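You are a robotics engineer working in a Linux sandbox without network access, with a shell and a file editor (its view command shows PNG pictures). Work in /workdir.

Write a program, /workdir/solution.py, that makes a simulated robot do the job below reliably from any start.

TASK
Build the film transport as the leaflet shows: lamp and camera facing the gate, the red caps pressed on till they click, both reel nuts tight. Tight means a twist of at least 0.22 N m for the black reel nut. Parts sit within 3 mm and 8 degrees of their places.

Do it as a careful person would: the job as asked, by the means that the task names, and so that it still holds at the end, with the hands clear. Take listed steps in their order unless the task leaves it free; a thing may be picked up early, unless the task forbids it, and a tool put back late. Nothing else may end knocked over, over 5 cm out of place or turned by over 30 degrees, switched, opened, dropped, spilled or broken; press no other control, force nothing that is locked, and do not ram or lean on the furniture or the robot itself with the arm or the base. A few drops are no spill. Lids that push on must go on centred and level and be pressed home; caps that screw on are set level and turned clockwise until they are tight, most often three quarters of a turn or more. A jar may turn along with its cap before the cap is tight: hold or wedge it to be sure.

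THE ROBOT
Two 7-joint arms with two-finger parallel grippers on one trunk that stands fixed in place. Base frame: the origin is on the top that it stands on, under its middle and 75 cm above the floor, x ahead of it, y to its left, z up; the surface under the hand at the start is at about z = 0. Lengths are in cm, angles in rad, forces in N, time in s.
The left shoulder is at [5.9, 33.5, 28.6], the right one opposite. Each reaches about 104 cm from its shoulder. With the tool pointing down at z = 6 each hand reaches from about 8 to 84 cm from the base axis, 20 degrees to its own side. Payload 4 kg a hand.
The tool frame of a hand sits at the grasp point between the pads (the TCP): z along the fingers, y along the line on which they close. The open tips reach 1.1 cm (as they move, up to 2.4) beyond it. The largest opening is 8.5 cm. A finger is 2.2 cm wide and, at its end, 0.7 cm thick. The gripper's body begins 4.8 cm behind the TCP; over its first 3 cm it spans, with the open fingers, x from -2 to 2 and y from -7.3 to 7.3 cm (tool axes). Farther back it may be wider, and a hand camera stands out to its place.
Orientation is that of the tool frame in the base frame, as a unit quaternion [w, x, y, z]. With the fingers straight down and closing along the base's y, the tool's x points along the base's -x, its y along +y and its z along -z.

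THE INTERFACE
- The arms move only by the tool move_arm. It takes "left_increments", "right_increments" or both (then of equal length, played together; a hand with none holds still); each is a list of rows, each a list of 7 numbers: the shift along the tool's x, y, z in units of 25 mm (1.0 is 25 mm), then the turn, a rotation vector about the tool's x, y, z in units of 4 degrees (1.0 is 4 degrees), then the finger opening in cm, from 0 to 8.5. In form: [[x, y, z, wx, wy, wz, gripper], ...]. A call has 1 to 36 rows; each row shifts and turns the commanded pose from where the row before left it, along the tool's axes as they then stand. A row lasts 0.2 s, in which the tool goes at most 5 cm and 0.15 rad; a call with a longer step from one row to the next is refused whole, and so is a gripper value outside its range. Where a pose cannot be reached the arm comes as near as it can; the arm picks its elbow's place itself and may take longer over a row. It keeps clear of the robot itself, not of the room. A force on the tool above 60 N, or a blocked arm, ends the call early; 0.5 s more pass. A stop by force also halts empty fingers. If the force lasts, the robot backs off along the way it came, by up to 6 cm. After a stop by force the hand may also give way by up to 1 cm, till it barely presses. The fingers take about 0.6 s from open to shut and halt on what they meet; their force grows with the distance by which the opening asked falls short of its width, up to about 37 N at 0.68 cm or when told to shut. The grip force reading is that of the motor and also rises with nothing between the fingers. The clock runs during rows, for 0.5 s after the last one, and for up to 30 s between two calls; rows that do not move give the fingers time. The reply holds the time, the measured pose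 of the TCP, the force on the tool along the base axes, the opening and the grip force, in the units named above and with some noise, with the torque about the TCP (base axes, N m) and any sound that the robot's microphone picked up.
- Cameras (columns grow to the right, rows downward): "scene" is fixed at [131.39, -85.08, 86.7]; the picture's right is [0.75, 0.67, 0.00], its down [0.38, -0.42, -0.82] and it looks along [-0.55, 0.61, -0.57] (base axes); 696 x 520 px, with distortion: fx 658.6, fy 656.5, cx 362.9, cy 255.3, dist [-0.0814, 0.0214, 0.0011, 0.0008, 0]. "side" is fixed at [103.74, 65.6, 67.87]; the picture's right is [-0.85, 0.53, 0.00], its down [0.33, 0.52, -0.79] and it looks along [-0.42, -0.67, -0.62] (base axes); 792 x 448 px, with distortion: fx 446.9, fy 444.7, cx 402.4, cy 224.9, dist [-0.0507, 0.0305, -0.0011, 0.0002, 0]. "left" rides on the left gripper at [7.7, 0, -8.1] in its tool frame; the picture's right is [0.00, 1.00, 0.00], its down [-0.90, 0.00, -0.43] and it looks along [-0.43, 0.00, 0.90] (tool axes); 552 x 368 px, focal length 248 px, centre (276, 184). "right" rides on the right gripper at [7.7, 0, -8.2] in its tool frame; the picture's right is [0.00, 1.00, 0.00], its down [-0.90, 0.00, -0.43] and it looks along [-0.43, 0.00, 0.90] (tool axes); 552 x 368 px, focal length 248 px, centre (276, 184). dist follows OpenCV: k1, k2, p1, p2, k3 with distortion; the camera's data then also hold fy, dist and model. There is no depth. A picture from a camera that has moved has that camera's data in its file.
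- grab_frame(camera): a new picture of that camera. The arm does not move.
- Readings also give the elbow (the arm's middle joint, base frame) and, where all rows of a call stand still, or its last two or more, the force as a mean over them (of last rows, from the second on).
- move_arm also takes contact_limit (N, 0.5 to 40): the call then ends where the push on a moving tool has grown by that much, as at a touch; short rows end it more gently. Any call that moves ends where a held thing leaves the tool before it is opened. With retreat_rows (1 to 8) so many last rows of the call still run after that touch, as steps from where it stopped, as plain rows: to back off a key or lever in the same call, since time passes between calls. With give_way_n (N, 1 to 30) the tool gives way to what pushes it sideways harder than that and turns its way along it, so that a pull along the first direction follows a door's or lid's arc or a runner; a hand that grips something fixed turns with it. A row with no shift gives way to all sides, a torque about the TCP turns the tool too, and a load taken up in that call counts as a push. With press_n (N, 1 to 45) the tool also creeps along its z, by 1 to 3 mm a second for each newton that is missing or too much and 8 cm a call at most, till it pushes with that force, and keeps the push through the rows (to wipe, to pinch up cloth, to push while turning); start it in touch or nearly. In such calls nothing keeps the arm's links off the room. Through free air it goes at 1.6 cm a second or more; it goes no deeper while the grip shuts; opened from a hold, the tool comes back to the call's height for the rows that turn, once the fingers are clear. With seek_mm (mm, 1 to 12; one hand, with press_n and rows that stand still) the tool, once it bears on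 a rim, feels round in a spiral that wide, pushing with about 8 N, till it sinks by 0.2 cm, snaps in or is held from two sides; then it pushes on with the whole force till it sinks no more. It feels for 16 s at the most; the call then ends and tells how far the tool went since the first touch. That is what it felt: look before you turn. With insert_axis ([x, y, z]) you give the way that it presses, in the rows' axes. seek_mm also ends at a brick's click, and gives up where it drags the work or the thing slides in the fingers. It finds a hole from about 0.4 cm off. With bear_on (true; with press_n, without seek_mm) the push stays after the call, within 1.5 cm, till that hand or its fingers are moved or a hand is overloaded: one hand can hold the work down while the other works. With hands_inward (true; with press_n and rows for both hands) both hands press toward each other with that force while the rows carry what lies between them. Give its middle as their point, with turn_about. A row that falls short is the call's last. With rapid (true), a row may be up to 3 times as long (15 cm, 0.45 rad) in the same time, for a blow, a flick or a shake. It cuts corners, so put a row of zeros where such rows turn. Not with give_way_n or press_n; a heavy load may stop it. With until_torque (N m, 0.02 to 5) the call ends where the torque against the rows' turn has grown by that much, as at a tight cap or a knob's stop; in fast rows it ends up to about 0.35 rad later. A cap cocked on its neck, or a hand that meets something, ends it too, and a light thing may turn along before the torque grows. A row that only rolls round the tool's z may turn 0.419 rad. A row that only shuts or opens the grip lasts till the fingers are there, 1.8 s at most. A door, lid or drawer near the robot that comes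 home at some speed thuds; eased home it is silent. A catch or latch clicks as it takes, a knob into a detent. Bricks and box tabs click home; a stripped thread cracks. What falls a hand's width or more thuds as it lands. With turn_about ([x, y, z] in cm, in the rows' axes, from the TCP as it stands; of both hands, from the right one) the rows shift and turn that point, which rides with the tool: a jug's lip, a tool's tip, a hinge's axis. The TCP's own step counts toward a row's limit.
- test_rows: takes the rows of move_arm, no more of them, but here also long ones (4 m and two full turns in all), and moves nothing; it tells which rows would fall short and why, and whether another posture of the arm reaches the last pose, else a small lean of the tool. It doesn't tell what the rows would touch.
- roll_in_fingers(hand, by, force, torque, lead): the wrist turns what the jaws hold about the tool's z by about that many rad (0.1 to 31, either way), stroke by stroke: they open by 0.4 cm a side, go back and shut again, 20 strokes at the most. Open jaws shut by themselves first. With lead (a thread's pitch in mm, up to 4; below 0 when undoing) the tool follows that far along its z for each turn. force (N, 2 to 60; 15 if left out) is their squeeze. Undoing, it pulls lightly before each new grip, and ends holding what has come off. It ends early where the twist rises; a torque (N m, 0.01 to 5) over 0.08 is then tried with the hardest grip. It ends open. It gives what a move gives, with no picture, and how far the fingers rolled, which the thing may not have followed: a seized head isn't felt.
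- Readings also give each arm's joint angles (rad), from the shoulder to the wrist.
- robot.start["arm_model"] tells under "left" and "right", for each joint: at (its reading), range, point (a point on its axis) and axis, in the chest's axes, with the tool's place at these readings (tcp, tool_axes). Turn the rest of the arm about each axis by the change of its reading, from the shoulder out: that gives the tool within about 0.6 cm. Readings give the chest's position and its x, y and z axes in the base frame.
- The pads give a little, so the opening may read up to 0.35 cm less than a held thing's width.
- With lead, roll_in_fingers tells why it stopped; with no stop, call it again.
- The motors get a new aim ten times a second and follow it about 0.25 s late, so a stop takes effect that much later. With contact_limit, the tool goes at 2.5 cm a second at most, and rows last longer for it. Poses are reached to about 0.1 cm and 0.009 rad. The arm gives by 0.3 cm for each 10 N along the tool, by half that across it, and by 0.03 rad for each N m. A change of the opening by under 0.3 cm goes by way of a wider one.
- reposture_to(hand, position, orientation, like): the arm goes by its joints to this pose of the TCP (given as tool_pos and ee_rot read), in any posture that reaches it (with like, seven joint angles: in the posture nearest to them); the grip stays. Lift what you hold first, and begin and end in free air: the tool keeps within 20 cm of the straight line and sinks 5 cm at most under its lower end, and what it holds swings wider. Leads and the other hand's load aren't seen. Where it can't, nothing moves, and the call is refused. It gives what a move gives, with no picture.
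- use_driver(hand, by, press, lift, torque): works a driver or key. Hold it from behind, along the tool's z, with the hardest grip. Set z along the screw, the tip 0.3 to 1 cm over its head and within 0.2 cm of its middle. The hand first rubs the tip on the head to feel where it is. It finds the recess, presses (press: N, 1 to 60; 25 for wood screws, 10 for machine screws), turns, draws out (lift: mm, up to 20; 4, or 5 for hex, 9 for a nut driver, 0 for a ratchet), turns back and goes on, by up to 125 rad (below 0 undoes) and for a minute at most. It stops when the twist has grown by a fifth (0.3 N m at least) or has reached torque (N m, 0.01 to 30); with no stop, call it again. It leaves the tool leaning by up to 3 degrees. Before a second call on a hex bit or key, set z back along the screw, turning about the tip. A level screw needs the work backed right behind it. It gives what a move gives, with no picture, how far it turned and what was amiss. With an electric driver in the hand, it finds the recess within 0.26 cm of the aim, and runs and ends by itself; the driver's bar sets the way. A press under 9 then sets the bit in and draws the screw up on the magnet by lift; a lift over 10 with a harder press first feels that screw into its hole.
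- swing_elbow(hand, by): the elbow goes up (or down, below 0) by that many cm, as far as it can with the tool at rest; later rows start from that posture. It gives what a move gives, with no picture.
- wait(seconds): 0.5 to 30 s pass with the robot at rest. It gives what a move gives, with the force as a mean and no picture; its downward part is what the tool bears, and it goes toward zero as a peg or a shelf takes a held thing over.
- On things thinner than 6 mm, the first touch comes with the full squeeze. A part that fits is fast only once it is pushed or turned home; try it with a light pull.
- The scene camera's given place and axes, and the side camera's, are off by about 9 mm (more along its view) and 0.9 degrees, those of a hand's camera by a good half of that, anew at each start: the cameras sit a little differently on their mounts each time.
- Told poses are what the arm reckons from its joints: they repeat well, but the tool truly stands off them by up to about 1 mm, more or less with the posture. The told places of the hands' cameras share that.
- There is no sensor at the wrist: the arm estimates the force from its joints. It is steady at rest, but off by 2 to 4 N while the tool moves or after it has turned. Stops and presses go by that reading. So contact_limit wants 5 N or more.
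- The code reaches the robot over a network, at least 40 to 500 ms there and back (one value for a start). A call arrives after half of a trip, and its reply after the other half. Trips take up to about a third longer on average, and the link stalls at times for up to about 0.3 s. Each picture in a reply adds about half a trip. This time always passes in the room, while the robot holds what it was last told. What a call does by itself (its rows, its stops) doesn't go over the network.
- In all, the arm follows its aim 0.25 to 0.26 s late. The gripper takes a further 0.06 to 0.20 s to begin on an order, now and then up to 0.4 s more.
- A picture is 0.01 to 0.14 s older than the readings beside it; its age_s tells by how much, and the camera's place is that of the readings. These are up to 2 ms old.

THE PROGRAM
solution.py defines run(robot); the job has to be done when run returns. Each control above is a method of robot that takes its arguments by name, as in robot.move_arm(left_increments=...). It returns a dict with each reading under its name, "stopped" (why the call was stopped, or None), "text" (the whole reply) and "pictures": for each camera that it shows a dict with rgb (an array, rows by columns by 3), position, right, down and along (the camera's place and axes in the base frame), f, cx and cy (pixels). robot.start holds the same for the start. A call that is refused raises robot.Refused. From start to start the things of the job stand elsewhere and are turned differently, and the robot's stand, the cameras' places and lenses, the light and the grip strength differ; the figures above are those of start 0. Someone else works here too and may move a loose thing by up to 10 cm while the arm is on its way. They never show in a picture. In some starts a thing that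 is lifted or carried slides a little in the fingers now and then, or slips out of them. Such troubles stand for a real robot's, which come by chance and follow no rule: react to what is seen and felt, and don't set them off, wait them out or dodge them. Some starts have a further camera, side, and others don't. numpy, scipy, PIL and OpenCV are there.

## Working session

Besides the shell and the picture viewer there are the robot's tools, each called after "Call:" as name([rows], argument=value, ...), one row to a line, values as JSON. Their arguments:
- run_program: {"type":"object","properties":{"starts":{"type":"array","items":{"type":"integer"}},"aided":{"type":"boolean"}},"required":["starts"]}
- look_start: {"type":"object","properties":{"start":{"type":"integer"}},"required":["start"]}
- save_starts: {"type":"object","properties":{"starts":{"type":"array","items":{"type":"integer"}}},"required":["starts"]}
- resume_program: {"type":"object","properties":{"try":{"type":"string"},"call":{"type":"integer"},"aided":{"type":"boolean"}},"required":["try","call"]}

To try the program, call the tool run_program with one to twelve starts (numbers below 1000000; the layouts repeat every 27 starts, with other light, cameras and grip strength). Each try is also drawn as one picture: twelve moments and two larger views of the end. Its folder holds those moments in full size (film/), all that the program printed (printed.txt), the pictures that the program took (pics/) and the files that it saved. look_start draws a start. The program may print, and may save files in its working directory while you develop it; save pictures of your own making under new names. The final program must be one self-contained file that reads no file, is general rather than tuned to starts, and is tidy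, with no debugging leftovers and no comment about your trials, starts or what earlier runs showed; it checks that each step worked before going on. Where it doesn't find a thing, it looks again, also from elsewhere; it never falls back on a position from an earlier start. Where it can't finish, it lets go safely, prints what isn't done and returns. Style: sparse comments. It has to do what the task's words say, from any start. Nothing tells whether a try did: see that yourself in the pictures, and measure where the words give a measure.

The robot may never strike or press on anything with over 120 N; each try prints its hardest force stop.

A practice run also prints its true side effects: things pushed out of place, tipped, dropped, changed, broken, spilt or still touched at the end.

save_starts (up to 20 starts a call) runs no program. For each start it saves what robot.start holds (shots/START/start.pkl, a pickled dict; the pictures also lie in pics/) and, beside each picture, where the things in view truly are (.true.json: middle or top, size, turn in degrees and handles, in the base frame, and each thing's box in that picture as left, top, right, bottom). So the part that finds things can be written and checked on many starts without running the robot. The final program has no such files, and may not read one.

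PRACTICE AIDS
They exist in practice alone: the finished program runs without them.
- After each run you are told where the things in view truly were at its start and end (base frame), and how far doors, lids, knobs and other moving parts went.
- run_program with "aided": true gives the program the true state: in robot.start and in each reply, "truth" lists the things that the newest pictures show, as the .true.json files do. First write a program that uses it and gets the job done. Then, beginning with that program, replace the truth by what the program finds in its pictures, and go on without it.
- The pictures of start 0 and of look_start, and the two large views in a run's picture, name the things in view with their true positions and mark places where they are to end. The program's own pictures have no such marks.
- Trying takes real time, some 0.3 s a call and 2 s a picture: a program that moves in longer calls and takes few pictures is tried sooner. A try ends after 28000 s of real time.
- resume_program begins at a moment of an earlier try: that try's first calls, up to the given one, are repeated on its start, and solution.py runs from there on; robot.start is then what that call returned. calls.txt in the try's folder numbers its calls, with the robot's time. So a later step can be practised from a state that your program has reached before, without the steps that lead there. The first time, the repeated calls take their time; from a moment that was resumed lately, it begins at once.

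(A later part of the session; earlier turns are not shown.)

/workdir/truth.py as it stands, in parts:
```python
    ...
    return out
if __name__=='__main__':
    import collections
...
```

```bash
cd /workdir && cat > camlib.py <<'EOF'
import numpy as np, cv2, pickle
def K(p):
    return np.array([[p['f'],0,p['cx']],[0,p.get('fy',p['f']),p['cy']],[0,0,1.]])
def Rm(p): return np.array([p['right'],p['down'],p['along']],float)
def ray(p,uv):
    uv=np.array(uv,float).reshape(-1,1,2)
    n=cv2.undistortPoints(uv,K(p),np.array(p.get('dist',[0]*5),float)).reshape(-1,2)
    d=np.c_[n,np.ones(len(n))]@Rm(p)
    return d/np.linalg.norm(d,axis=1,keepdims=True)
def onz(p,uv,z):
    d=ray(p,uv); o=np.array(p['position'])
    return o+d*((z-o[2])/d[:,2])[:,None]
def proj(p,P):
    P=(np.array(P,float).reshape(-1,3)-p['position'])@Rm(p).T
    return cv2.projectPoints(P,np.zeros(3),np.zeros(3),K(p),np.array(p.get('dist',[0]*5),float))[0].reshape(-1,2)
def tri(obs):
    A=np.zeros((3,3));b=np.zeros(3)
    for p,uv in obs:
        d=ray(p,uv)[0];M=np.eye(3)-np.outer(d,d);A+=M;b+=M@p['position']
    return np.linalg.solve(A,b)
def start(s): return pickle.load(open(f'/workdir/shots/{s}/start.pkl','rb'))
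EOF
python3 - <<'EOF'
from camlib import *
np.set_printoptions(precision=1,suppress=True)
P=start(0)['pictures']
sc=lambda x,y:(140+x/3.5,100+y/3.5)
print('leaflet TL',tri([(P['scene'],sc(178,255)),(P['side'],(464,72))]))
print('leaflet BL',onz(P['scene'],sc(398,733),1.1),'BR',onz(P['scene'],sc(868,452),1.1))
print('mat',onz(P['scene'],[sc(28,705),sc(632,1155),sc(1378,552)],1.1))
print('deck bottom',onz(P['scene'],[sc(530,715),sc(765,858),sc(1095,615)],1.1))
print('deck top',onz(P['scene'],[sc(527,683),sc(765,825),sc(1097,587),sc(860,478)],3.1))
for s in range(40):
    d=start(s); print(s,d['left_tool_pos'],d['right_tool_pos'],d['left_ee_rot'],d['right_ee_rot'],{k:(v['rgb'].shape[:2],v['f']) for k,v in d['pictures'].items()})
EOF
```

```text
leaflet TL [ 30.  -22.5  27.7]
leaflet BL [[ 45.5 -22.6   1.1]] BR [[46.2 19.2  1.1]]
mat [[ 27.  -35.7   1.1]
 [ 77.8 -35.7   1.1]
 [ 78.8  32.1   1.1]]
deck bottom [[ 50.  -16.2   1.1]
 [ 68.6 -16.2   1.1]
 [ 69.   14.1   1.1]]
deck top [[ 49.6 -15.9   3.1]
 [ 68.3 -15.8   3.1]
 [ 68.9  14.2   3.1]
 [ 49.9  13.9   3.1]]
0 [43.23, 15.71, 27.03] [41.9, -18.8, 34.89] [0.0, 0.0, 1.0, 0.0] [0.001, 0.002, 1.0, 0.002] {'scene': ((520, 696), 658.6), 'right': ((368, 552), 248.5), 'left': ((368, 552), 248.5), 'side': ((448, 792), 446.9)}
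1 [44.1, 12.98, 33.58] [48.99, -23.57, 28.65] [0.0, 0.001, 1.0, 0.0] [0.002, 0.001, 1.0, 0.0] {'scene': ((520, 696), 541.9), 'right': ((368, 552), 248.5), 'left': ((368, 552), 248.5), 'side': ((448, 792), 571.6)}
2 [44.15, 12.7, 28.43] [49.22, -22.98, 29.46] [0.0, 0.0, 1.0, 0.001] [0.0, 0.0, 1.0, 0.001] {'scene': ((520, 696), 536.8), 'right': ((368, 552), 248.5), 'left': ((368, 552), 248.5), 'side': ((448, 792), 398.3)}
3 [36.16, 10.51, 35.59] [44.03, -31.91, 31.33] [0.001, 0.001, 1.0, 0.0] [0.001, 0.001, 1.0, 0.0] {'scene': ((520, 696), 658.6), 'right': ((368, 552), 248.5), 'left': ((368, 552), 248.5), 'side': ((448, 792), 562.7)}
4 [36.94, 7.25, 36.52] [42.96, -33.32, 30.49] [0.001, -0.001, 1.0, -0.001] [0.001, 0.001, 1.0, 0.0] {'scene': ((520, 696), 505.2), 'right': ((368, 552), 248.5), 'left': ((368, 552), 248.5), 'side': ((448, 792), 481.2)}
5 [36.54, 8.89, 36.79] [41.42, -20.09, 34.47] [0.0, 0.0, 1.0, 0.0] [0.001, 0.001, 1.0, 0.001] {'scene': ((520, 696), 553.4), 'right': ((368, 552), 248.5), 'left': ((368, 552), 248.5), 'side': ((448, 792), 571.6)}
6 [44.67, 10.78, 29.21] [40.48, -21.76, 36.31] [0.0, 0.0, 1.0, 0.0] [0.001, -0.001, 1.0, 0.001] {'scene': ((520, 696), 484.5), 'right': ((368, 552), 248.5), 'left': ((368, 552), 248.5), 'side': ((448, 792), 555.5)}
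7 [53.62, 8.58, 26.6] [42.07, -34.49, 29.1] [0.0, 0.0, 1.0, 0.0] [0.001, 0.002, 1.0, 0.002] {'scene': ((520, 696), 658.6), 'right': ((368, 552), 248.5), 'left': ((368, 552), 248.5), 'side': ((448, 792), 496.4)}
8 [43.33, 15.44, 28.78] [43.31, -15.42, 28.51] [0.0, 0.0, 1.0, 0.0] [0.0, 0.0, 1.0, 0.0] {'scene': ((520, 696), 658.6), 'right': ((368, 552), 248.5), 'left': ((368, 552), 248.5), 'side': ((448, 792), 490.8)}
9 [44.37, 11.83, 26.12] [38.76, -24.84, 36.88] [-0.002, 0.0, 1.0, 0.001] [0.001, 0.0, 1.0, 0.0] {'scene': ((520, 696), 527.6), 'right': ((368, 552), 248.5), 'left': ((368, 552), 248.5), 'side': ((448, 792), 431.4)}
10 [43.07, 16.14, 30.24] [44.99, -30.55, 32.96] [0.0, 0.001, 1.0, 0.0] [0.001, 0.0, 1.0, -0.001] {'scene': ((520, 696), 577.1), 'right': ((368, 552), 248.5), 'left': ((368, 552), 248.5), 'side': ((448, 792), 571.6)}
11 [43.16, 15.8, 32.11] [43.35, -15.4, 28.82] [0.0, 0.001, 1.0, 0.0] [0.0, 0.0, 1.0, 0.0] {'scene': ((520, 696), 658.6), 'right': ((368, 552), 248.5), 'left': ((368, 552), 248.5), 'side': ((448, 792), 534.1)}
12 [45.17, 8.58, 30.56] [48.01, -25.42, 27.98] [0.0, 0.0, 1.0, 0.0] [0.0, 0.0, 1.0, 0.0] {'scene': ((520, 696), 585.2), 'right': ((368, 552), 248.5), 'left': ((368, 552), 248.5), 'side': ((448, 792), 466.9)}
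13 [42.1, 18.5, 27.48] [40.57, -21.66, 35.09] [0.0, -0.001, 1.0, 0.001] [0.0, 0.001, 1.0, 0.001] {'scene': ((520, 696), 658.6), 'right': ((368, 552), 248.5), 'left': ((368, 552), 248.5), 'side': ((448, 792), 538.2)}
14 [42.33, 17.7, 29.72] [46.31, -28.45, 33.48] [-0.001, -0.001, 1.0, 0.0] [0.0, 0.001, 1.0, 0.0] {'scene': ((520, 696), 580.7), 'right': ((368, 552), 248.5), 'left': ((368, 552), 248.5), 'side': ((448, 792), 479.9)}
15 [48.39, 24.77, 26.8] [48.66, -24.16, 32.26] [0.001, 0.0, 1.0, 0.0] [0.001, 0.0, 1.0, 0.0] {'scene': ((520, 696), 556.7), 'right': ((368, 552), 248.5), 'left': ((368, 552), 248.5), 'side': ((448, 792), 527.5)}
16 [42.92, 16.49, 34.7] [49.39, -22.63, 30.0] [0.0, 0.0, 1.0, 0.0] [0.001, 0.001, 1.0, 0.0] {'scene': ((520, 696), 584.0), 'right': ((368, 552), 248.5), 'left': ((368, 552), 248.5), 'side': ((448, 792), 457.4)}
17 [53.84, 7.38, 31.63] [49.0, -40.55, 26.59] [0.0, 0.0, 1.0, 0.0] [0.0, 0.0, 1.0, 0.0] {'scene': ((520, 696), 546.9), 'right': ((368, 552), 248.5), 'left': ((368, 552), 248.5), 'side': ((448, 792), 509.5)}
18 [39.74, 23.11, 34.79] [44.34, -12.16, 30.24] [0.0, 0.001, 1.0, 0.0] [0.0, 0.0, 1.0, 0.0] {'scene': ((520, 696), 632.1), 'right': ((368, 552), 248.5), 'left': ((368, 552), 248.5), 'side': ((448, 792), 571.6)}
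19 [43.73, 14.06, 28.79] [41.0, -20.84, 35.0] [0.001, 0.002, 1.0, 0.0] [0.0, 0.0, 1.0, 0.0] {'scene': ((520, 696), 658.6), 'right': ((368, 552), 248.5), 'left': ((368, 552), 248.5), 'side': ((448, 792), 571.6)}
20 [41.77, 19.24, 33.54] [49.65, -22.09, 26.59] [0.001, -0.001, 1.0, 0.0] [0.0, 0.0, 1.0, 0.0] {'scene': ((520, 696), 658.6), 'right': ((368, 552), 248.5), 'left': ((368, 552), 248.5), 'side': ((448, 792), 414.5)}
21 [43.73, 14.19, 30.91] [47.39, -26.56, 26.55] [0.0, 0.0, 1.0, -0.001] [0.0, 0.0, 1.0, 0.0] {'scene': ((520, 696), 518.6), 'right': ((368, 552), 248.5), 'left': ((368, 552), 248.5), 'side': ((448, 792), 506.5)}
22 [45.54, 6.26, 36.95] [53.05, -37.61, 30.32] [0.0, 0.0, 1.0, 0.001] [0.0, 0.0, 1.0, 0.0] {'scene': ((520, 696), 530.3), 'right': ((368, 552), 248.5), 'left': ((368, 552), 248.5), 'side': ((448, 792), 432.7)}
23 [54.07, 5.13, 30.37] [45.72, -29.42, 26.45] [0.0, 0.0, 1.0, 0.0] [-0.001, 0.0, 1.0, 0.0] {'scene': ((520, 696), 610.1), 'right': ((368, 552), 248.5), 'left': ((368, 552), 248.5), 'side': ((448, 792), 467.6)}
24 [43.25, 15.65, 35.9] [41.42, -19.89, 36.54] [0.0, 0.0, 1.0, 0.0] [-0.001, -0.001, 1.0, 0.001] {'scene': ((520, 696), 551.4), 'right': ((368, 552), 248.5), 'left': ((368, 552), 248.5), 'side': ((448, 792), 458.6)}
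25 [43.41, 15.13, 34.16] [41.05, -20.76, 28.67] [0.0, 0.0, 1.0, 0.0] [0.001, 0.0, 1.0, 0.001] {'scene': ((520, 696), 564.6), 'right': ((368, 552), 248.5), 'left': ((368, 552), 248.5), 'side': ((448, 792), 447.9)}
26 [42.29, 18.01, 33.56] [43.57, -14.65, 26.09] [0.0, 0.0, 1.0, 0.0] [0.0, 0.0, 1.0, 0.0] {'scene': ((520, 696), 533.8), 'right': ((368, 552), 248.5), 'left': ((368, 552), 248.5), 'side': ((448, 792), 564.8)}
27 [42.83, 16.67, 29.86] [41.33, -20.22, 34.6] [0.0, 0.0, 1.0, 0.0] [0.001, -0.001, 1.0, 0.0] {'scene': ((520, 696), 539.2), 'right': ((368, 552), 248.5), 'left': ((368, 552), 248.5), 'side': ((448, 792), 459.8)}
28 [44.41, 11.88, 29.23] [42.4, -17.8, 34.12] [0.0, 0.0, 1.0, 0.0] [0.0, 0.001, 1.0, 0.0] {'scene': ((520, 696), 555.8), 'right': ((368, 552), 248.5), 'left': ((368, 552), 248.5), 'side': ((448, 792), 421.0)}
29 [36.38, 9.5, 34.05] [42.1, -18.52, 34.78] [0.0, 0.001, 1.0, 0.0] [0.0, 0.0, 1.0, 0.0] {'scene': ((520, 696), 606.0), 'right': ((368, 552), 248.5), 'left': ((368, 552), 248.5), 'side': ((448, 792), 556.7)}
30 [45.02, 9.34, 26.59] [46.29, -28.51, 34.84] [0.0, 0.0, 1.0, 0.0] [0.001, 0.001, 1.0, 0.0] {'scene': ((520, 696), 639.0), 'right': ((368, 552), 248.5), 'left': ((368, 552), 248.5), 'side': ((448, 792), 571.6)}
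31 [45.72, 4.75, 36.92] [45.81, -29.26, 30.95] [0.0, 0.0, 1.0, 0.0] [0.0, 0.0, 1.0, 0.0] {'scene': ((520, 696), 658.6), 'right': ((368, 552), 248.5), 'left': ((368, 552), 248.5), 'side': ((448, 792), 530.8)}
32 [42.93, 16.35, 34.75] [48.49, -24.58, 26.7] [0.0, 0.0, 1.0, 0.0] [0.001, 0.001, 1.0, 0.0] {'scene': ((520, 696), 658.6), 'right': ((368, 552), 248.5), 'left': ((368, 552), 248.5), 'side': ((448, 792), 487.4)}
33 [45.03, 9.2, 30.13] [40.68, -21.26, 34.08] [0.0, 0.0, 1.0, 0.0] [-0.001, -0.001, 1.0, 0.0] {'scene': ((520, 696), 649.9), 'right': ((368, 552), 248.5), 'left': ((368, 552), 248.5), 'side': ((448, 792), 400.4)}
34 [45.08, 8.82, 32.19] [47.89, -25.65, 33.2] [0.0, 0.0, 1.0, 0.0] [0.001, 0.0, 1.0, 0.001] {'scene': ((520, 696), 568.7), 'right': ((368, 552), 248.5), 'left': ((368, 552), 248.5), 'side': ((448, 792), 482.8)}
35 [42.8, 16.82, 34.39] [47.22, -26.88, 29.76] [0.0, 0.0, 1.0, 0.0] [0.0, 0.0, 1.0, -0.001] {'scene': ((520, 696), 565.1), 'right': ((368, 552), 248.5), 'left': ((368, 552), 248.5), 'side': ((448, 792), 495.8)}
36 [44.73, 10.63, 28.79] [47.25, -26.9, 30.78] [0.0, 0.0, 1.0, 0.0] [0.001, 0.0, 1.0, 0.0] {'scene': ((520, 696), 658.6), 'right': ((368, 552), 248.5), 'left': ((368, 552), 248.5), 'side': ((448, 792), 570.5)}
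37 [36.17, 10.42, 35.47] [42.01, -18.84, 35.74] [0.0, -0.001, 1.0, 0.0] [0.003, 0.0, 1.0, 0.0] {'scene': ((520, 696), 537.9), 'right': ((368, 552), 248.5), 'left': ((368, 552), 248.5), 'side': ((448, 792), 552.8)}
38 [48.94, 23.53, 32.36] [47.82, -25.89, 33.79] [0.001, 0.001, 1.0, 0.0] [0.002, 0.001, 1.0, 0.001] {'scene': ((520, 696), 608.0), 'right': ((368, 552), 248.5), 'left': ((368, 552), 248.5), 'side': ((448, 792), 480.7)}
39 [44.56, 11.22, 30.76] [48.72, -24.06, 29.7] [0.0, 0.0, 1.0, 0.0] [0.001, 0.001, 1.0, 0.0] {'scene': ((520, 696), 570.1), 'right': ((368, 552), 248.5), 'left': ((368, 552), 248.5), 'side': ((448, 792), 559.0)}
```

```bash
cd /workdir && cat > xlib.py <<'EOF'
import numpy as np, cv2, time, pickle, os, sys
from scipy.spatial.transform import Rotation as Rot
np.set_printoptions(precision=2,suppress=True,linewidth=200)
DOWN=np.diag([-1.,1,-1])
def rz(a): return Rot.from_rotvec([0,0,a]).as_matrix()
def ry(a): return Rot.from_rotvec([0,a,0]).as_matrix()
def rx(a): return Rot.from_rotvec([a,0,0]).as_matrix()
rad=np.radians
def q2R(q): return Rot.from_quat([q[1],q[2],q[3],q[0]]).as_matrix()
def R2q(R):
    q=Rot.from_matrix(R).as_quat(); return [float(q[3]),*map(float,q[:3])]
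class X:
    def __init__(s,robot):
        s.r=robot; s.last=robot.start; s.g={h:min(8.5,robot.start[h+'_grip_width']) for h in('left','right')}
    def pose(s,h): return np.array(s.last[h+'_tool_pos'],float),q2R(s.last[h+'_ee_rot'])
    def rows(s,p0,R0,p1,R1,g,step=4.5,astep=0.14):
        rv=Rot.from_matrix(R0.T@R1).as_rotvec()
        n=int(max(1,np.ceil(np.linalg.norm(p1-p0)/step),np.ceil(np.linalg.norm(rv)/astep)))
        out=[];R=R0
        for i in range(n):
            out.append([*map(float,R.T@(p1-p0)/n/2.5),*map(float,rv/n/rad(4)),float(g)])
            R=R@Rot.from_rotvec(rv/n).as_matrix()
        return out
    def call(s,h,rows,**kw):
        t=time.time()
        s.last=s.r.move_arm(**{h+'_increments':rows},**kw); s.g[h]=rows[-1][6]
        return s.last
    def go(s,h,p=None,R=None,g=None,step=4.5,astep=0.14,**kw):
        p0,R0=s.pose(h)
        p=p0 if p is None else np.array(p,float); R=R0 if R is None else R; g=s.g[h] if g is None else g
        rows=s.rows(p0,R0,p,R,g,step,astep)
        for i in range(0,len(rows),36):
            s.call(h,rows[i:i+36],**kw)
            if s.last['stopped']: break
        s.show(h,'go',p)
        return s.last
    def show(s,h,tag='',p=None):
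        l=s.last
        print(f"[{l['time_s']:.1f}] {tag} {h}",'aim',p,'at',l[h+'_tool_pos'],l[h+'_ee_rot'],'F',l[h+'_force'],'T',l[h+'_wrist_torque'],'w',l[h+'_grip_width'],l[h+'_grasp_force'],'STOP:'+str(l['stopped']) if l['stopped'] else '')
    def rep(s,h,p,R,like=None):
        kw={} if like is None else {'like':list(map(float,like))}
        s.last=s.r.reposture_to(hand=h,position=list(map(float,p)),orientation=R2q(R),**kw); s.show(h,'rep',p); return s.last
    def pic(s,c):
        r=s.r.grab_frame(camera=c); return r['pictures'][c]
EOF
cat > e1.py <<'EOF'
def run(robot):
    x=X(robot)
    print(robot.start.keys()); print(robot.start.get('truth'))
    r=x.go('left',[50,30,35])
    print(r['text']); print(r.keys(), r['pictures'].keys())
    x.go('right',[60,-12,32])
    print(x.last['right_joint angles'])
    x.go('right',None,rz(rad(90))@DOWN)
    print(x.last['right_joint angles'])
    x.go('right',None,rz(rad(180))@DOWN)
    print(x.last['right_joint angles'])
    R=ry(rad(25))@rz(rad(180))@DOWN
    n=np.array([.866,0,.5]); up=np.array([-.5,0,.866]); b=np.array([45.8,-1.7,1.1])
    x.go('right',b+up*13+n*14,R)
    r=robot.grab_frame(camera='right'); print(r.keys(), r['text'])
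    for v in (16,8):
        for y in (-13,0,13):
            x.go('right',b+up*v+n*(4.5 if v>10 else 5.5)+[0,y,0],R)
            print(x.last['right_joint angles'])
            x.pic('right')
    for y in (13,0,-13):
        x.go('right',[49,y-1.7,11],rz(rad(180))@DOWN)
        x.pic('right')
    x.go('right',[60,-2,22]); x.pic('right')
    for y in (-10,0,10):
        x.go('right',[62,y-1,11]); r=robot.grab_frame(camera='right')
    print(r.get('truth'))
EOF
cat xlib.py e1.py > solution.py
```

```text
(no output)
```

Call:
run_program(starts=[0], aided=true)

```text
start 0: the program ran to its end; ended at 30 s after 32 calls; force stops 0; side effects: none; picture: runs/003_start0/film.png
truly, at the start (base frame, cm): reel platter middle [46.5, -29.8, 2.0], turned 90.0 degrees; yellow film core middle [68.8, 37.2, 0.8], turned -64.0 degrees; brass spacer middle [57.2, 30.9, 1.6], turned 66.0 degrees; white guide roller middle [70.9, -35.5, 2.1], turned -110.0 degrees; reel platter middle [46.5, 23.8, 2.0], turned 90.0 degrees; blue film core middle [60.1, -28.5, 1.9], turned 100.0 degrees; brass spacer middle [50.7, 32.1, 0.5], turned 2.0 degrees; white guide roller middle [44.5, 32.2, 1.5], turned -69.0 degrees; green cleaning roller middle [37.5, 27.9, 2.1], turned -43.0 degrees; film sprocket middle [51.0, -38.2, 1.6], turned 168.0 degrees; film gate middle [61.5, -20.9, 3.4], turned -3.0 degrees; pressure plate middle [55.8, 18.8, 1.6], turned 146.0 degrees; lamp house middle [71.9, -27.8, 3.4], turned 10.0 degrees; scanner camera middle [69.5, 29.2, 3.5], turned -1.0 degrees; black reel nut middle [59.8, -41.1, 0.7], turned -82.0 degrees; black reel nut middle [71.8, 22.4, 1.8], turned -85.0 degrees
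truly, at the end (base frame, cm): reel platter middle [46.5, -29.8, 2.0], turned 90.0 degrees; yellow film core middle [68.8, 37.2, 0.8], turned -64.0 degrees; brass spacer middle [57.2, 30.9, 1.6], turned 66.0 degrees; white guide roller middle [70.9, -35.5, 2.1], turned -110.0 degrees; reel platter middle [46.5, 23.8, 2.0], turned 90.0 degrees; blue film core middle [60.1, -28.5, 1.9], turned 100.0 degrees; brass spacer middle [50.7, 32.1, 0.5], turned 2.0 degrees; white guide roller middle [44.5, 32.2, 1.5], turned -69.0 degrees; green cleaning roller middle [37.5, 27.9, 2.1], turned -43.0 degrees; film sprocket middle [51.0, -38.2, 1.6], turned 168.0 degrees; film gate middle [61.5, -20.9, 3.4], turned -3.0 degrees; pressure plate middle [55.8, 18.8, 1.6], turned 146.0 degrees; lamp house middle [71.9, -27.8, 3.4], turned 10.0 degrees; scanner camera middle [69.5, 29.2, 3.5], turned -1.0 degrees; black reel nut middle [59.8, -41.1, 0.7], turned -82.0 degrees; black reel nut middle [71.8, 22.4, 1.8], turned -85.0 degrees
12.88] [0.019, -0.485, 0.874, 0.016] F [4.1, 1.0, 2.4] T [-0.1, 0.48, 0.09] w 8.52 0.0 
[28.1] go right aim [62. -1. 11.] at [62.04, -1.06, 10.97] [0.017, -0.484, 0.875, 0.013] F [4.6, -0.4, 2.1] T [0.0, 0.56, 0.01] w 8.52 0.2 
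[29.6] go right aim [62.  9. 11.] at [62.02, 1.12, 10.93] [0.018, -0.485, 0.874, 0.014] F [4.2, -0.5, 2.1] T [0.14, 0.54, 0.1] w 8.52 0.0 
[{'name': 'reel platter', 'centre': [46.5, -29.8, 2.0], 'size': [9.2, 9.2, 1.9], 'yaw': 90.0, 'tilt': 0, 'foot_top_z': [1.1, 3.0]}, {'name': 'yellow film core', 'centre': [68.8, 37.2, 0.8], 'size': [5.0, 5.0, 1.6], 'yaw': -64.0, 'tilt': 0, 'foot_top_z': [0.0, 1.6]}, {'name': 'brass spacer', 'centre': [57.2, 30.9, 1.6], 'size': [1.6, 1.6, 1.0], 'yaw': 66.0, 'tilt': 0, 'foot_top_z': [1.1, 2.1]}, {'name': 'white guide roller', 'centre': [70.9, -35.5, 2.1], 'size': [2.6, 2.4, 2.0], 'yaw': -110.0, 'tilt': 0, 'foot_top_z': [1.1, 3.1]}, {'name': 'reel platter', 'centre': [46.5, 23.8, 2.0], 'size': [9.2, 9.2, 1.9], 'yaw': 90.0, 'tilt': 0, 'foot_top_z': [1.1, 3.0]}, {'name': 'blue film core', 'centre': [60.1, -28.5, 1.9], 'size': [5.0, 5.0, 1.6], 'yaw': 100.0, 'tilt': 0, 'foot_top_z': [1.1, 2.7]}, {'name': 'brass spacer', 'centre': [50.7, 32.1, 0.5], 'size': [1.6, 1.6, 1.0], 'yaw': 2.0, 'tilt': 0, 'foot_top_z': [0.0, 1.0]}, {'name': 'white guide roller', 'centre': [44.5, 32.2, 1.5], 'size': [2.6, 2.4, 2.0], 'yaw': -69.0, 'tilt': 33, 'foot_top_z': [-0.2, 3.2]}, {'name': 'green cleaning roller', 'centre': [37.5, 27.9, 2.1], 'size': [3.6, 3.6, 2.0], 'yaw': -43.0, 'tilt': 0, 'foot_top_z': [1.1, 3.1]}, {'name': 'film sprocket', 'centre': [51.0, -38.2, 1.6], 'size': [2.9, 2.9, 2.0], 'yaw': 168.0, 'tilt': 29, 'foot_top_z': [-0.2, 3.3]}, {'name': 'film gate', 'centre': [61.5, -20.9, 3.4], 'size': [4.8, 2.2, 4.6], 'yaw': -3.0, 'tilt': 0, 'foot_top_z': [1.1, 5.7]}, {'name': 'pressure plate', 'centre': [55.8, 18.8, 1.6], 'size': [3.1, 1.2, 4.1], 'yaw': 146.0, 'tilt': 80, 'foot_top_z': [0.7, 2.5]}, {'name': 'lamp house', 'centre': [71.9, -27.8, 3.4], 'size':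 [3.4, 3.2, 4.6], 'yaw': 10.0, 'tilt': 0, 'foot_top_z': [1.1, 5.7]}, {'name': 'scanner camera', 'centre': [69.5, 29.2, 3.5], 'size': [3.4, 6.9, 4.8], 'yaw': -1.0, 'tilt': 0, 'foot_top_z': [1.1, 5.9]}, {'name': 'black reel nut', 'centre': [59.8, -41.1, 0.7], 'size': [3.6, 3.6, 1.4], 'yaw': -82.0, 'tilt': 0, 'foot_top_z': [0.0, 1.4]}, {'name': 'black reel nut', 'centre': [71.8, 22.4, 1.8], 'size': [3.6, 3.6, 1.4], 'yaw': -85.0, 'tilt': 0, 'foot_top_z': [1.1, 2.5]}]
```

```bash
cd /workdir; ls runs/003_start0 runs/003_start0/*/; cut -c1-260 runs/003_start0/printed.txt | tail -n +3; cat runs/003_start0/calls.txt | cut -c1-150 | head -8
```

```text
runs/003_start0:
calls.txt
film
film.png
pics
printed.txt
solution.py

runs/003_start0/film/:
00_0s.png
01_6s.png
02_6s.png
03_11s.png
04_11s.png
05_18s.png
06_18s.png
07_23s.png
08_23s.png
09_28s.png
10_28s.png
11_30s.png

runs/003_start0/pics/:
000_left.json
000_left.png
000_right.json
000_right.png
000_scene.json
000_scene.png
000_side.json
000_side.png
007_right.json
007_right.png
009_right.json
009_right.png
012_right.json
012_right.png
014_right.json
014_right.png
016_right.json
016_right.png
018_right.json
018_right.png
021_right.json
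021_right.png
023_right.json
023_right.png
025_right.json
025_right.png
027_right.json
027_right.png
030_right.json
030_right.png
032_right.json
032_right.png
035_right.json
035_right.png
037_right.json
037_right.png
[1.7] go left aim [50. 30. 35.] at [49.96, 30.03, 35.01] [0.001, 0.0, 1.0, -0.001] F [-0.9, -2.4, 0.2] T [0.21, -0.29, 0.04] w 8.52 0.0 
time_s: 1.7
left_tool_pos: [49.96, 30.03, 35.01]
left_ee_rot: [0.001, 0.0, 1.0, -0.001]
left_force: [-0.9, -2.4, 0.2]
left_wrist_torque: [0.21, -0.29, 0.04]
left_grip_width: 8.52
left_grasp_force: 0.0
left_joint angles: [-0.405, 0.391, -0.723, 1.332, 0.253, 1.511, 2.848]
left_elbow: [20.09, 39.78, 67.7]
right_tool_pos: [41.9, -18.79, 34.89]
right_ee_rot: [0.001, 0.002, 1.0, 0.001]
right_force: [-0.1, 0.0, 0.8]
right_wrist_torque: [-0.03, -0.01, -0.02]
right_grip_width: 8.52
right_grasp_force: 0.0
right_joint angles: [-0.396, 0.328, -1.059, 1.503, 0.284, 1.475, 2.471]
right_elbow: [17.7, -38.79, 68.59]
left joints allow a turn about the tool's z of: [0.873, -6.283]
chest position: [-0.02, 0.0, 28.56]
chest axes: [[1.0, 0.0001, 0.0], [-0.0001, 1.0, 0.0], [0.0, 0.0, 1.0]]
dict_keys(['stopped', 'text', 'time_s', 'left_tool_pos', 'left_ee_rot', 'left_force', 'left_wrist_torque', 'left_grip_width', 'left_grasp_force', 'left_joint angles', 'left_elbow', 'right_tool_pos', 'right_ee_rot', 'right_force', 'right_wrist_torque', 'right_g
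[3.5] go right aim [ 60. -12.  32.] at [59.99, -11.96, 31.92] [-0.003, 0.001, 1.0, 0.001] F [1.1, -1.1, 0.9] T [0.16, 0.18, 0.02] w 8.52 0.1 
[0.075, 0.801, -0.852, 0.808, 0.572, 1.712, 2.482]
[6.4] go right aim [ 59.99 -11.96  31.92] at [59.89, -11.99, 31.95] [0.006, -0.415, 0.91, -0.001] F [3.6, -0.2, 1.5] T [0.0, 0.5, -0.02] w 8.52 0.1 
[-0.003, 1.112, -1.822, 0.836, 1.375, 2.044, 3.06]
[7.4] go right aim [ 59.89 -11.99  31.95] at [59.81, -12.06, 31.86] [0.006, -0.415, 0.91, -0.001] F [3.7, 0.3, 2.0] T [-0.1, 0.48, 0.01] w 8.52 0.1 
[-0.009, 1.112, -1.824, 0.845, 1.374, 2.042, 3.054]
[8.4] go right aim [51.42 -1.7  19.36] at [59.68, -11.92, 31.75] [0.006, -0.423, 0.906, -0.001] F [4.8, -0.5, 2.4] T [0.09, 0.58, 0.04] w 8.52 0.1 
dict_keys(['stopped', 'text', 'taken', 'truth', 'pictures']) taken
[10.0] go right aim [ 41.7  -14.7   17.21] at [59.35, -11.97, 31.57] [0.009, -0.433, 0.901, 0.002] F [4.4, -0.3, 1.8] T [0.06, 0.52, 0.08] w 8.52 0.1 
[-0.019, 1.134, -1.876, 0.887, 1.398, 2.051, 3.06]
[11.5] go right aim [41.7  -1.7  17.21] at [59.04, -11.83, 31.27] [0.007, -0.441, 0.898, 0.007] F [4.9, 0.0, 2.0] T [0.0, 0.55, 0.1] w 8.52 0.1 
[-0.028, 1.14, -1.881, 0.906, 1.386, 2.047, 3.06]
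[13.0] go right aim [41.7  11.3  17.21] at [58.64, -11.57, 31.06] [0.011, -0.452, 0.892, 0.007] F [4.6, 0.1, 2.7] T [0.06, 0.49, 0.08] w 8.52 0.1 
[-0.03, 1.154, -1.911, 0.935, 1.403, 2.051, 3.058]
[14.5] go right aim [ 46.56 -14.7   10.78] at [58.51, -11.57, 30.86] [0.014, -0.459, 0.888, 0.013] F [5.5, -0.3, 2.1] T [0.05, 0.61, 0.14] w 8.52 0.0 
[-0.044, 1.161, -1.92, 0.955, 1.395, 2.042, 3.063]
[16.0] go right aim [46.56 -1.7  10.78] at [58.29, -11.5, 30.67] [0.014, -0.463, 0.886, 0.013] F [5.4, 0.3, 1.7] T [-0.06, 0.58, 0.09] w 8.52 0.0 
[-0.045, 1.162, -1.922, 0.969, 1.391, 2.039, 3.06]
[17.5] go right aim [46.56 11.3  10.78] at [58.11, -11.34, 30.5] [0.015, -0.471, 0.882, 0.014] F [4.3, 0.5, 1.5] T [-0.06, 0.39, 0.04] w 8.52 0.1 
[-0.042, 1.18, -1.953, 0.983, 1.417, 2.054, 3.061]
[19.0] go right aim [49.  11.3 11. ] at [57.9, -11.14, 30.24] [0.019, -0.475, 0.88, 0.015] F [5.0, 0.0, 2.7] T [-0.08, 0.55, 0.12] w 8.52 0.0 
[20.7] go right aim [49.  -1.7 11. ] at [57.72, -11.06, 30.04] [0.019, -0.483, 0.876, 0.015] F [4.4, 0.4, 2.1] T [-0.12, 0.43, 0.13] w 8.52 0.1 
[22.2] go right aim [ 49.  -14.7  11. ] at [57.53, -11.12, 29.9] [0.018, -0.488, 0.872, 0.015] F [4.6, 0.7, 2.4] T [-0.15, 0.54, 0.06] w 8.52 0.1 
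[24.2] go right aim [60. -2. 22.] at [60.04, -1.96, 21.93] [0.019, -0.485, 0.874, 0.016] F [3.7, 0.3, 2.0] T [0.02, 0.3, 0.05] w 8.52 0.1 
[26.4] go right aim [ 62. -11.  11.] at [61.72, -9.6, 12.88] [0.019, -0.485, 0.874, 0.016] F [4.1, 1.0, 2.4] T [-0.1, 0.48, 0.09] w 8.52 0.0 
[28.1] go right aim [62. -1. 11.] at [62.04, -1.06, 10.97] [0.017, -0.484, 0.875, 0.013] F [4.6, -0.4, 2.1] T [0.0, 0.56, 0.01] w 8.52 0.2 
[29.6] go right aim [62.  9. 11.] at [62.02, 1.12, 10.93] [0.018, -0.485, 0.874, 0.014] F [4.2, -0.5, 2.1] T [0.14, 0.54, 0.1] w 8.52 0.0 
[{'name': 'reel platter', 'centre': [46.5, -29.8, 2.0], 'size': [9.2, 9.2, 1.9], 'yaw': 90.0, 'tilt': 0, 'foot_top_z': [1.1, 3.0]}, {'name': 'yellow film core', 'centre': [68.8, 37.2, 0.8], 'size': [5.0, 5.0, 1.6], 'yaw': -64.0, 'tilt': 0, 'foot_top_z': [0.0, 
1 1.7 s move_arm
2 3.5 s move_arm
3 6.4 s move_arm
4 7.4 s move_arm
5 8.4 s move_arm
6 8.8 s grab_frame
7 10.0 s move_arm
8 10.3 s grab_frame
```

View /workdir/runs/003_start0/film.png

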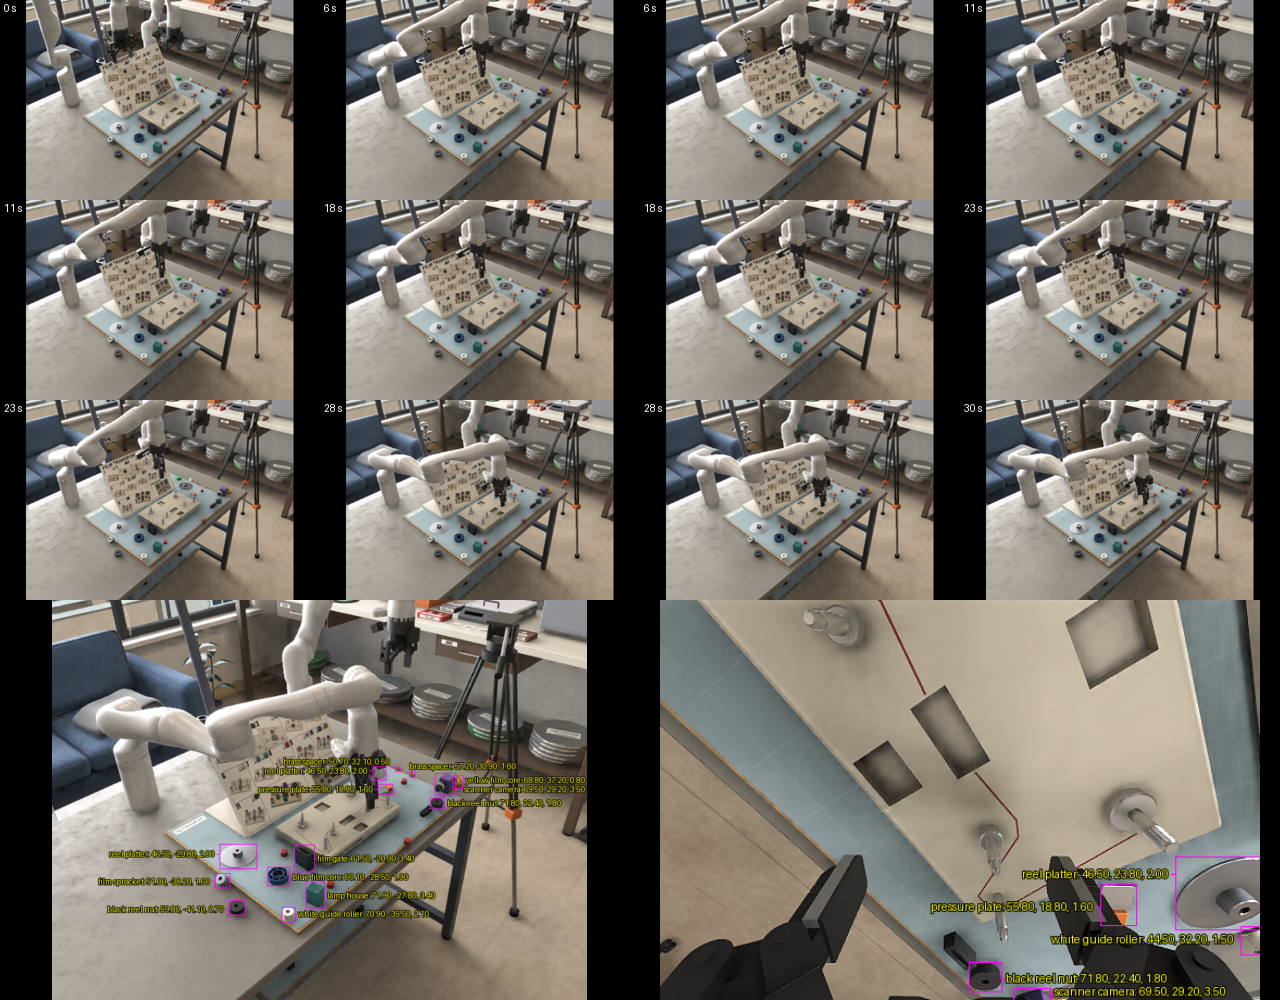

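```bash
cd /workdir && grep "^dict_keys" runs/003_start0/printed.txt | cut -c1-700; cat > e1.py <<'EOF'
def run(robot):
    x=X(robot)
    r=x.go('left',[50,35,35])
    x.go('right',[60,-12,32])
    x.go('right',None,rz(rad(-90))@DOWN)
    x.go('right',None,rz(rad(-179))@DOWN)
    print(x.last['right_joint angles'])
    R=ry(rad(15))@rz(rad(180))@DOWN
    n=np.array([.866,0,.5]); up=np.array([-.5,0,.866]); b=np.array([45.8,-1.7,1.1])
    x.go('right',b+up*13+n*14,R)
    print(x.last['text'])
    r=robot.grab_frame(camera='right')
    for v in (18,10):
        for y in (-13,0,13):
            x.go('right',b+up*v+n*(3.5 if v>10 else 4.5)+[0,y,0],R)
            print(x.last['right_joint angles'], x.last['right_elbow'])
            x.pic('right')
    for y in (13,0,-13):
        x.go('right',[48,y-1.7,10],rz(rad(180))@DOWN)
        x.pic('right')
    x.go('right',[60,-2,22]); x.pic('right')
    for y in (-10,0,10):
        x.go('right',[60,y-1,11]); r=robot.grab_frame(camera='right')
        print(x.last['right_joint angles'], x.last['right_elbow'])
EOF
cat xlib.py e1.py > solution.py
```

```text
dict_keys(['stopped', 'text', 'time_s', 'left_tool_pos', 'left_ee_rot', 'left_force', 'left_wrist_torque', 'left_grip_width', 'left_grasp_force', 'left_joint angles', 'left_elbow', 'right_tool_pos', 'right_ee_rot', 'right_force', 'right_wrist_torque', 'right_grip_width', 'right_grasp_force', 'right_joint angles', 'right_elbow', 'chest position', 'chest axes', 'truth', 'pictures', 'arm_model'])
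dict_keys(['stopped', 'text', 'time_s', 'left_tool_pos', 'left_ee_rot', 'left_force', 'left_wrist_torque', 'left_grip_width', 'left_grasp_force', 'left_joint angles', 'left_elbow', 'right_tool_pos', 'right_ee_rot', 'right_force', 'right_wrist_torque', 'right_grip_width', 'right_grasp_force', 'right_joint angles', 'right_elbow', "left joints allow a turn about the tool's z of", 'chest position', 'chest axes', 'truth', 'pictures']) dict_keys([])
dict_keys(['stopped', 'text', 'taken', 'truth', 'pictures']) taken
```

Call:
run_program(starts=[0])

```text
start 0: the program ran to its end; ended at 42 s after 32 calls; force stops 0; side effects: none; picture: runs/004_start0/film.png
truly, at the start (base frame, cm): reel platter middle [46.5, -29.8, 2.0], turned 90.0 degrees; yellow film core middle [68.8, 37.2, 0.8], turned -64.0 degrees; brass spacer middle [57.2, 30.9, 1.6], turned 66.0 degrees; white guide roller middle [70.9, -35.5, 2.1], turned -110.0 degrees; reel platter middle [46.5, 23.8, 2.0], turned 90.0 degrees; blue film core middle [60.1, -28.5, 1.9], turned 100.0 degrees; brass spacer middle [50.7, 32.1, 0.5], turned 2.0 degrees; white guide roller middle [44.5, 32.2, 1.5], turned -69.0 degrees; green cleaning roller middle [37.5, 27.9, 2.1], turned -43.0 degrees; film sprocket middle [51.0, -38.2, 1.6], turned 168.0 degrees; film gate middle [61.5, -20.9, 3.4], turned -3.0 degrees; pressure plate middle [55.8, 18.8, 1.6], turned 146.0 degrees; lamp house middle [71.9, -27.8, 3.4], turned 10.0 degrees; scanner camera middle [69.5, 29.2, 3.5], turned -1.0 degrees; black reel nut middle [59.8, -41.1, 0.7], turned -82.0 degrees; black reel nut middle [71.8, 22.4, 1.8], turned -85.0 degrees
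truly, at the end (base frame, cm): reel platter middle [46.5, -29.8, 2.0], turned 90.0 degrees; yellow film core middle [68.8, 37.2, 0.8], turned -64.0 degrees; brass spacer middle [57.2, 30.9, 1.6], turned 66.0 degrees; white guide roller middle [70.9, -35.5, 2.1], turned -110.0 degrees; reel platter middle [46.5, 23.8, 2.0], turned 90.0 degrees; blue film core middle [60.1, -28.5, 1.9], turned 100.0 degrees; brass spacer middle [50.7, 32.1, 0.5], turned 2.0 degrees; white guide roller middle [44.5, 32.2, 1.5], turned -69.0 degrees; green cleaning roller middle [37.5, 27.9, 2.1], turned -43.0 degrees; film sprocket middle [51.0, -38.2, 1.6], turned 168.0 degrees; film gate middle [61.5, -20.9, 3.4], turned -3.0 degrees; pressure plate middle [55.8, 18.8, 1.6], turned 146.0 degrees; lamp house middle [71.9, -27.8, 3.4], turned 10.0 degrees; scanner camera middle [69.5, 29.2, 3.5], turned -1.0 degrees; black reel nut middle [59.8, -41.1, 0.7], turned -82.0 degrees; black reel nut middle [71.8, 22.4, 1.8], turned -85.0 degrees
.005, 0.991, -0.001, -0.131] F [-4.2, -2.0, -3.0] T [0.16, -0.27, -0.14] w 8.52 0.0 
[0.194, 0.508, -0.309, 1.672, 0.019, 1.213, -0.492] [26.0, -29.71, 65.41]
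[16.9] go right aim [39.83 -1.7  18.44] at [39.76, -1.55, 18.47] [0.004, 0.991, 0.002, -0.132] F [-4.1, -2.8, -2.4] T [0.22, -0.38, -0.02] w 8.52 0.1 
[0.464, 0.649, -0.311, 1.415, 0.016, 1.306, -0.737] [28.91, -22.22, 62.19]
[18.8] go right aim [39.83 11.3  18.44] at [39.84, 11.16, 18.45] [0.001, 0.991, 0.002, -0.131] F [-4.2, -2.5, -1.1] T [0.01, -0.42, -0.05] w 8.52 0.0 
[0.686, 0.841, -0.29, 1.031, 0.014, 1.457, -0.899] [30.59, -13.6, 56.71]
[21.6] go right aim [ 44.7  -14.7   12.01] at [44.58, -14.72, 11.9] [-0.004, 0.991, -0.001, -0.13] F [-4.4, -1.3, -1.8] T [-0.01, -0.35, -0.12] w 8.52 0.1 
[0.192, 0.681, -0.281, 1.599, 0.066, 1.119, -0.471] [31.98, -28.5, 61.4]
[23.6] go right aim [44.7  -1.7  12.01] at [44.67, -1.65, 11.93] [0.001, 0.991, -0.001, -0.132] F [-4.0, -2.7, -0.9] T [0.21, -0.28, -0.06] w 8.52 0.1 
[0.429, 0.808, -0.297, 1.339, 0.056, 1.23, -0.688] [33.81, -20.88, 57.8]
[25.5] go right aim [44.7  11.3  12.01] at [44.74, 11.29, 11.98] [0.002, 0.991, 0.0, -0.13] F [-4.4, -2.8, -2.2] T [0.31, -0.25, -0.12] w 8.52 0.1 
[0.653, 0.995, -0.272, 0.925, 0.04, 1.424, -0.836] [34.29, -12.1, 51.72]
[27.2] go right aim [48.  11.3 10. ] at [48.13, 11.27, 10.04] [-0.002, 1.0, 0.0, -0.001] F [-4.6, -1.8, -0.6] T [0.09, -0.49, 0.05] w 8.52 0.0 
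[29.9] go right aim [48.  -1.7 10. ] at [47.9, -1.67, 10.04] [-0.001, 1.0, -0.001, 0.0] F [-4.6, -2.1, -2.3] T [0.07, -0.39, -0.06] w 8.52 0.0 
[31.9] go right aim [ 48.  -14.7  10. ] at [47.98, -14.71, 10.01] [0.0, 1.0, -0.001, 0.001] F [-3.7, -1.8, -1.5] T [0.06, -0.3, -0.05] w 8.52 0.2 
[34.3] go right aim [60. -2. 22.] at [59.83, -1.83, 21.84] [0.002, 1.0, 0.0, -0.001] F [-4.1, -1.7, -2.4] T [0.1, -0.4, -0.09] w 8.52 0.0 
[36.3] go right aim [ 60. -11.  11.] at [60.2, -10.95, 11.13] [0.0, 1.0, -0.001, 0.001] F [-4.9, -2.2, -1.7] T [0.28, -0.46, 0.0] w 8.52 0.0 
[0.276, 0.84, -0.216, 1.239, 0.182, 1.079, -0.51] [36.19, -24.99, 56.79]
[39.0] go right aim [60. -1. 11.] at [60.04, -1.12, 11.06] [0.001, 1.0, -0.001, 0.001] F [-4.2, -3.1, -1.8] T [0.27, -0.29, -0.09] w 8.52 0.0 
[0.449, 0.937, -0.195, 1.028, 0.171, 1.19, -0.632] [36.7, -18.78, 53.6]
[41.0] go right aim [60.  9. 11.] at [59.87, 8.98, 10.92] [0.003, 1.0, -0.001, 0.0] F [-4.6, -2.2, -1.4] T [0.12, -0.51, -0.05] w 8.52 0.0 
[0.614, 1.108, -0.171, 0.653, 0.159, 1.393, -0.721] [37.0, -11.8, 47.5]
```

```bash
cd /workdir; ls runs/004_start0/pics/*.png; cat > mont.py <<'EOF'
import sys,cv2,numpy as np
def mont(ims,cols,out,scale=1.0,labels=None):
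    ims=[cv2.imread(i) if isinstance(i,str) else i for i in ims]
    ims=[cv2.resize(i,None,fx=scale,fy=scale,interpolation=cv2.INTER_CUBIC if scale>1 else cv2.INTER_AREA) for i in ims]
    h=max(i.shape[0] for i in ims);w=max(i.shape[1] for i in ims)
    rows=(len(ims)+cols-1)//cols
    M=np.zeros((rows*h,cols*w,3),np.uint8)
    for k,i in enumerate(ims):
        i=i.copy()
        if labels: cv2.putText(i,str(labels[k]),(3,14),0,0.5,(0,0,0),3);cv2.putText(i,str(labels[k]),(3,14),0,0.5,(0,255,255),1)
        M[k//cols*h:k//cols*h+i.shape[0],k%cols*w:k%cols*w+i.shape[1]]=i
    cv2.imwrite(out,M)
if __name__=='__main__':
    mont(sys.argv[4:],int(sys.argv[2]),sys.argv[1],float(sys.argv[3]),[s.split('/')[-1][:-4] for s in sys.argv[4:]])
EOF
F=($(ls runs/004_start0/pics/0[0-9][0-9]_right.png)); python3 mont.py v/a.png 1 2.6 ${F[2]} ${F[3]};  python3 mont.py v/b.png 1 2.6 ${F[4]} ${F[8]}; python3 mont.py v/c.png 1 2.6 ${F[9]} ${F[10]}
```

```text
runs/004_start0/pics/000_left.png
runs/004_start0/pics/000_right.png
runs/004_start0/pics/000_scene.png
runs/004_start0/pics/000_side.png
runs/004_start0/pics/008_right.png
runs/004_start0/pics/010_right.png
runs/004_start0/pics/012_right.png
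runs/004_start0/pics/015_right.png
runs/004_start0/pics/017_right.png
runs/004_start0/pics/019_right.png
runs/004_start0/pics/022_right.png
runs/004_start0/pics/024_right.png
runs/004_start0/pics/027_right.png
runs/004_start0/pics/029_right.png
runs/004_start0/pics/031_right.png
runs/004_start0/pics/034_right.png
runs/004_start0/pics/036_right.png
runs/004_start0/pics/038_right.png
```

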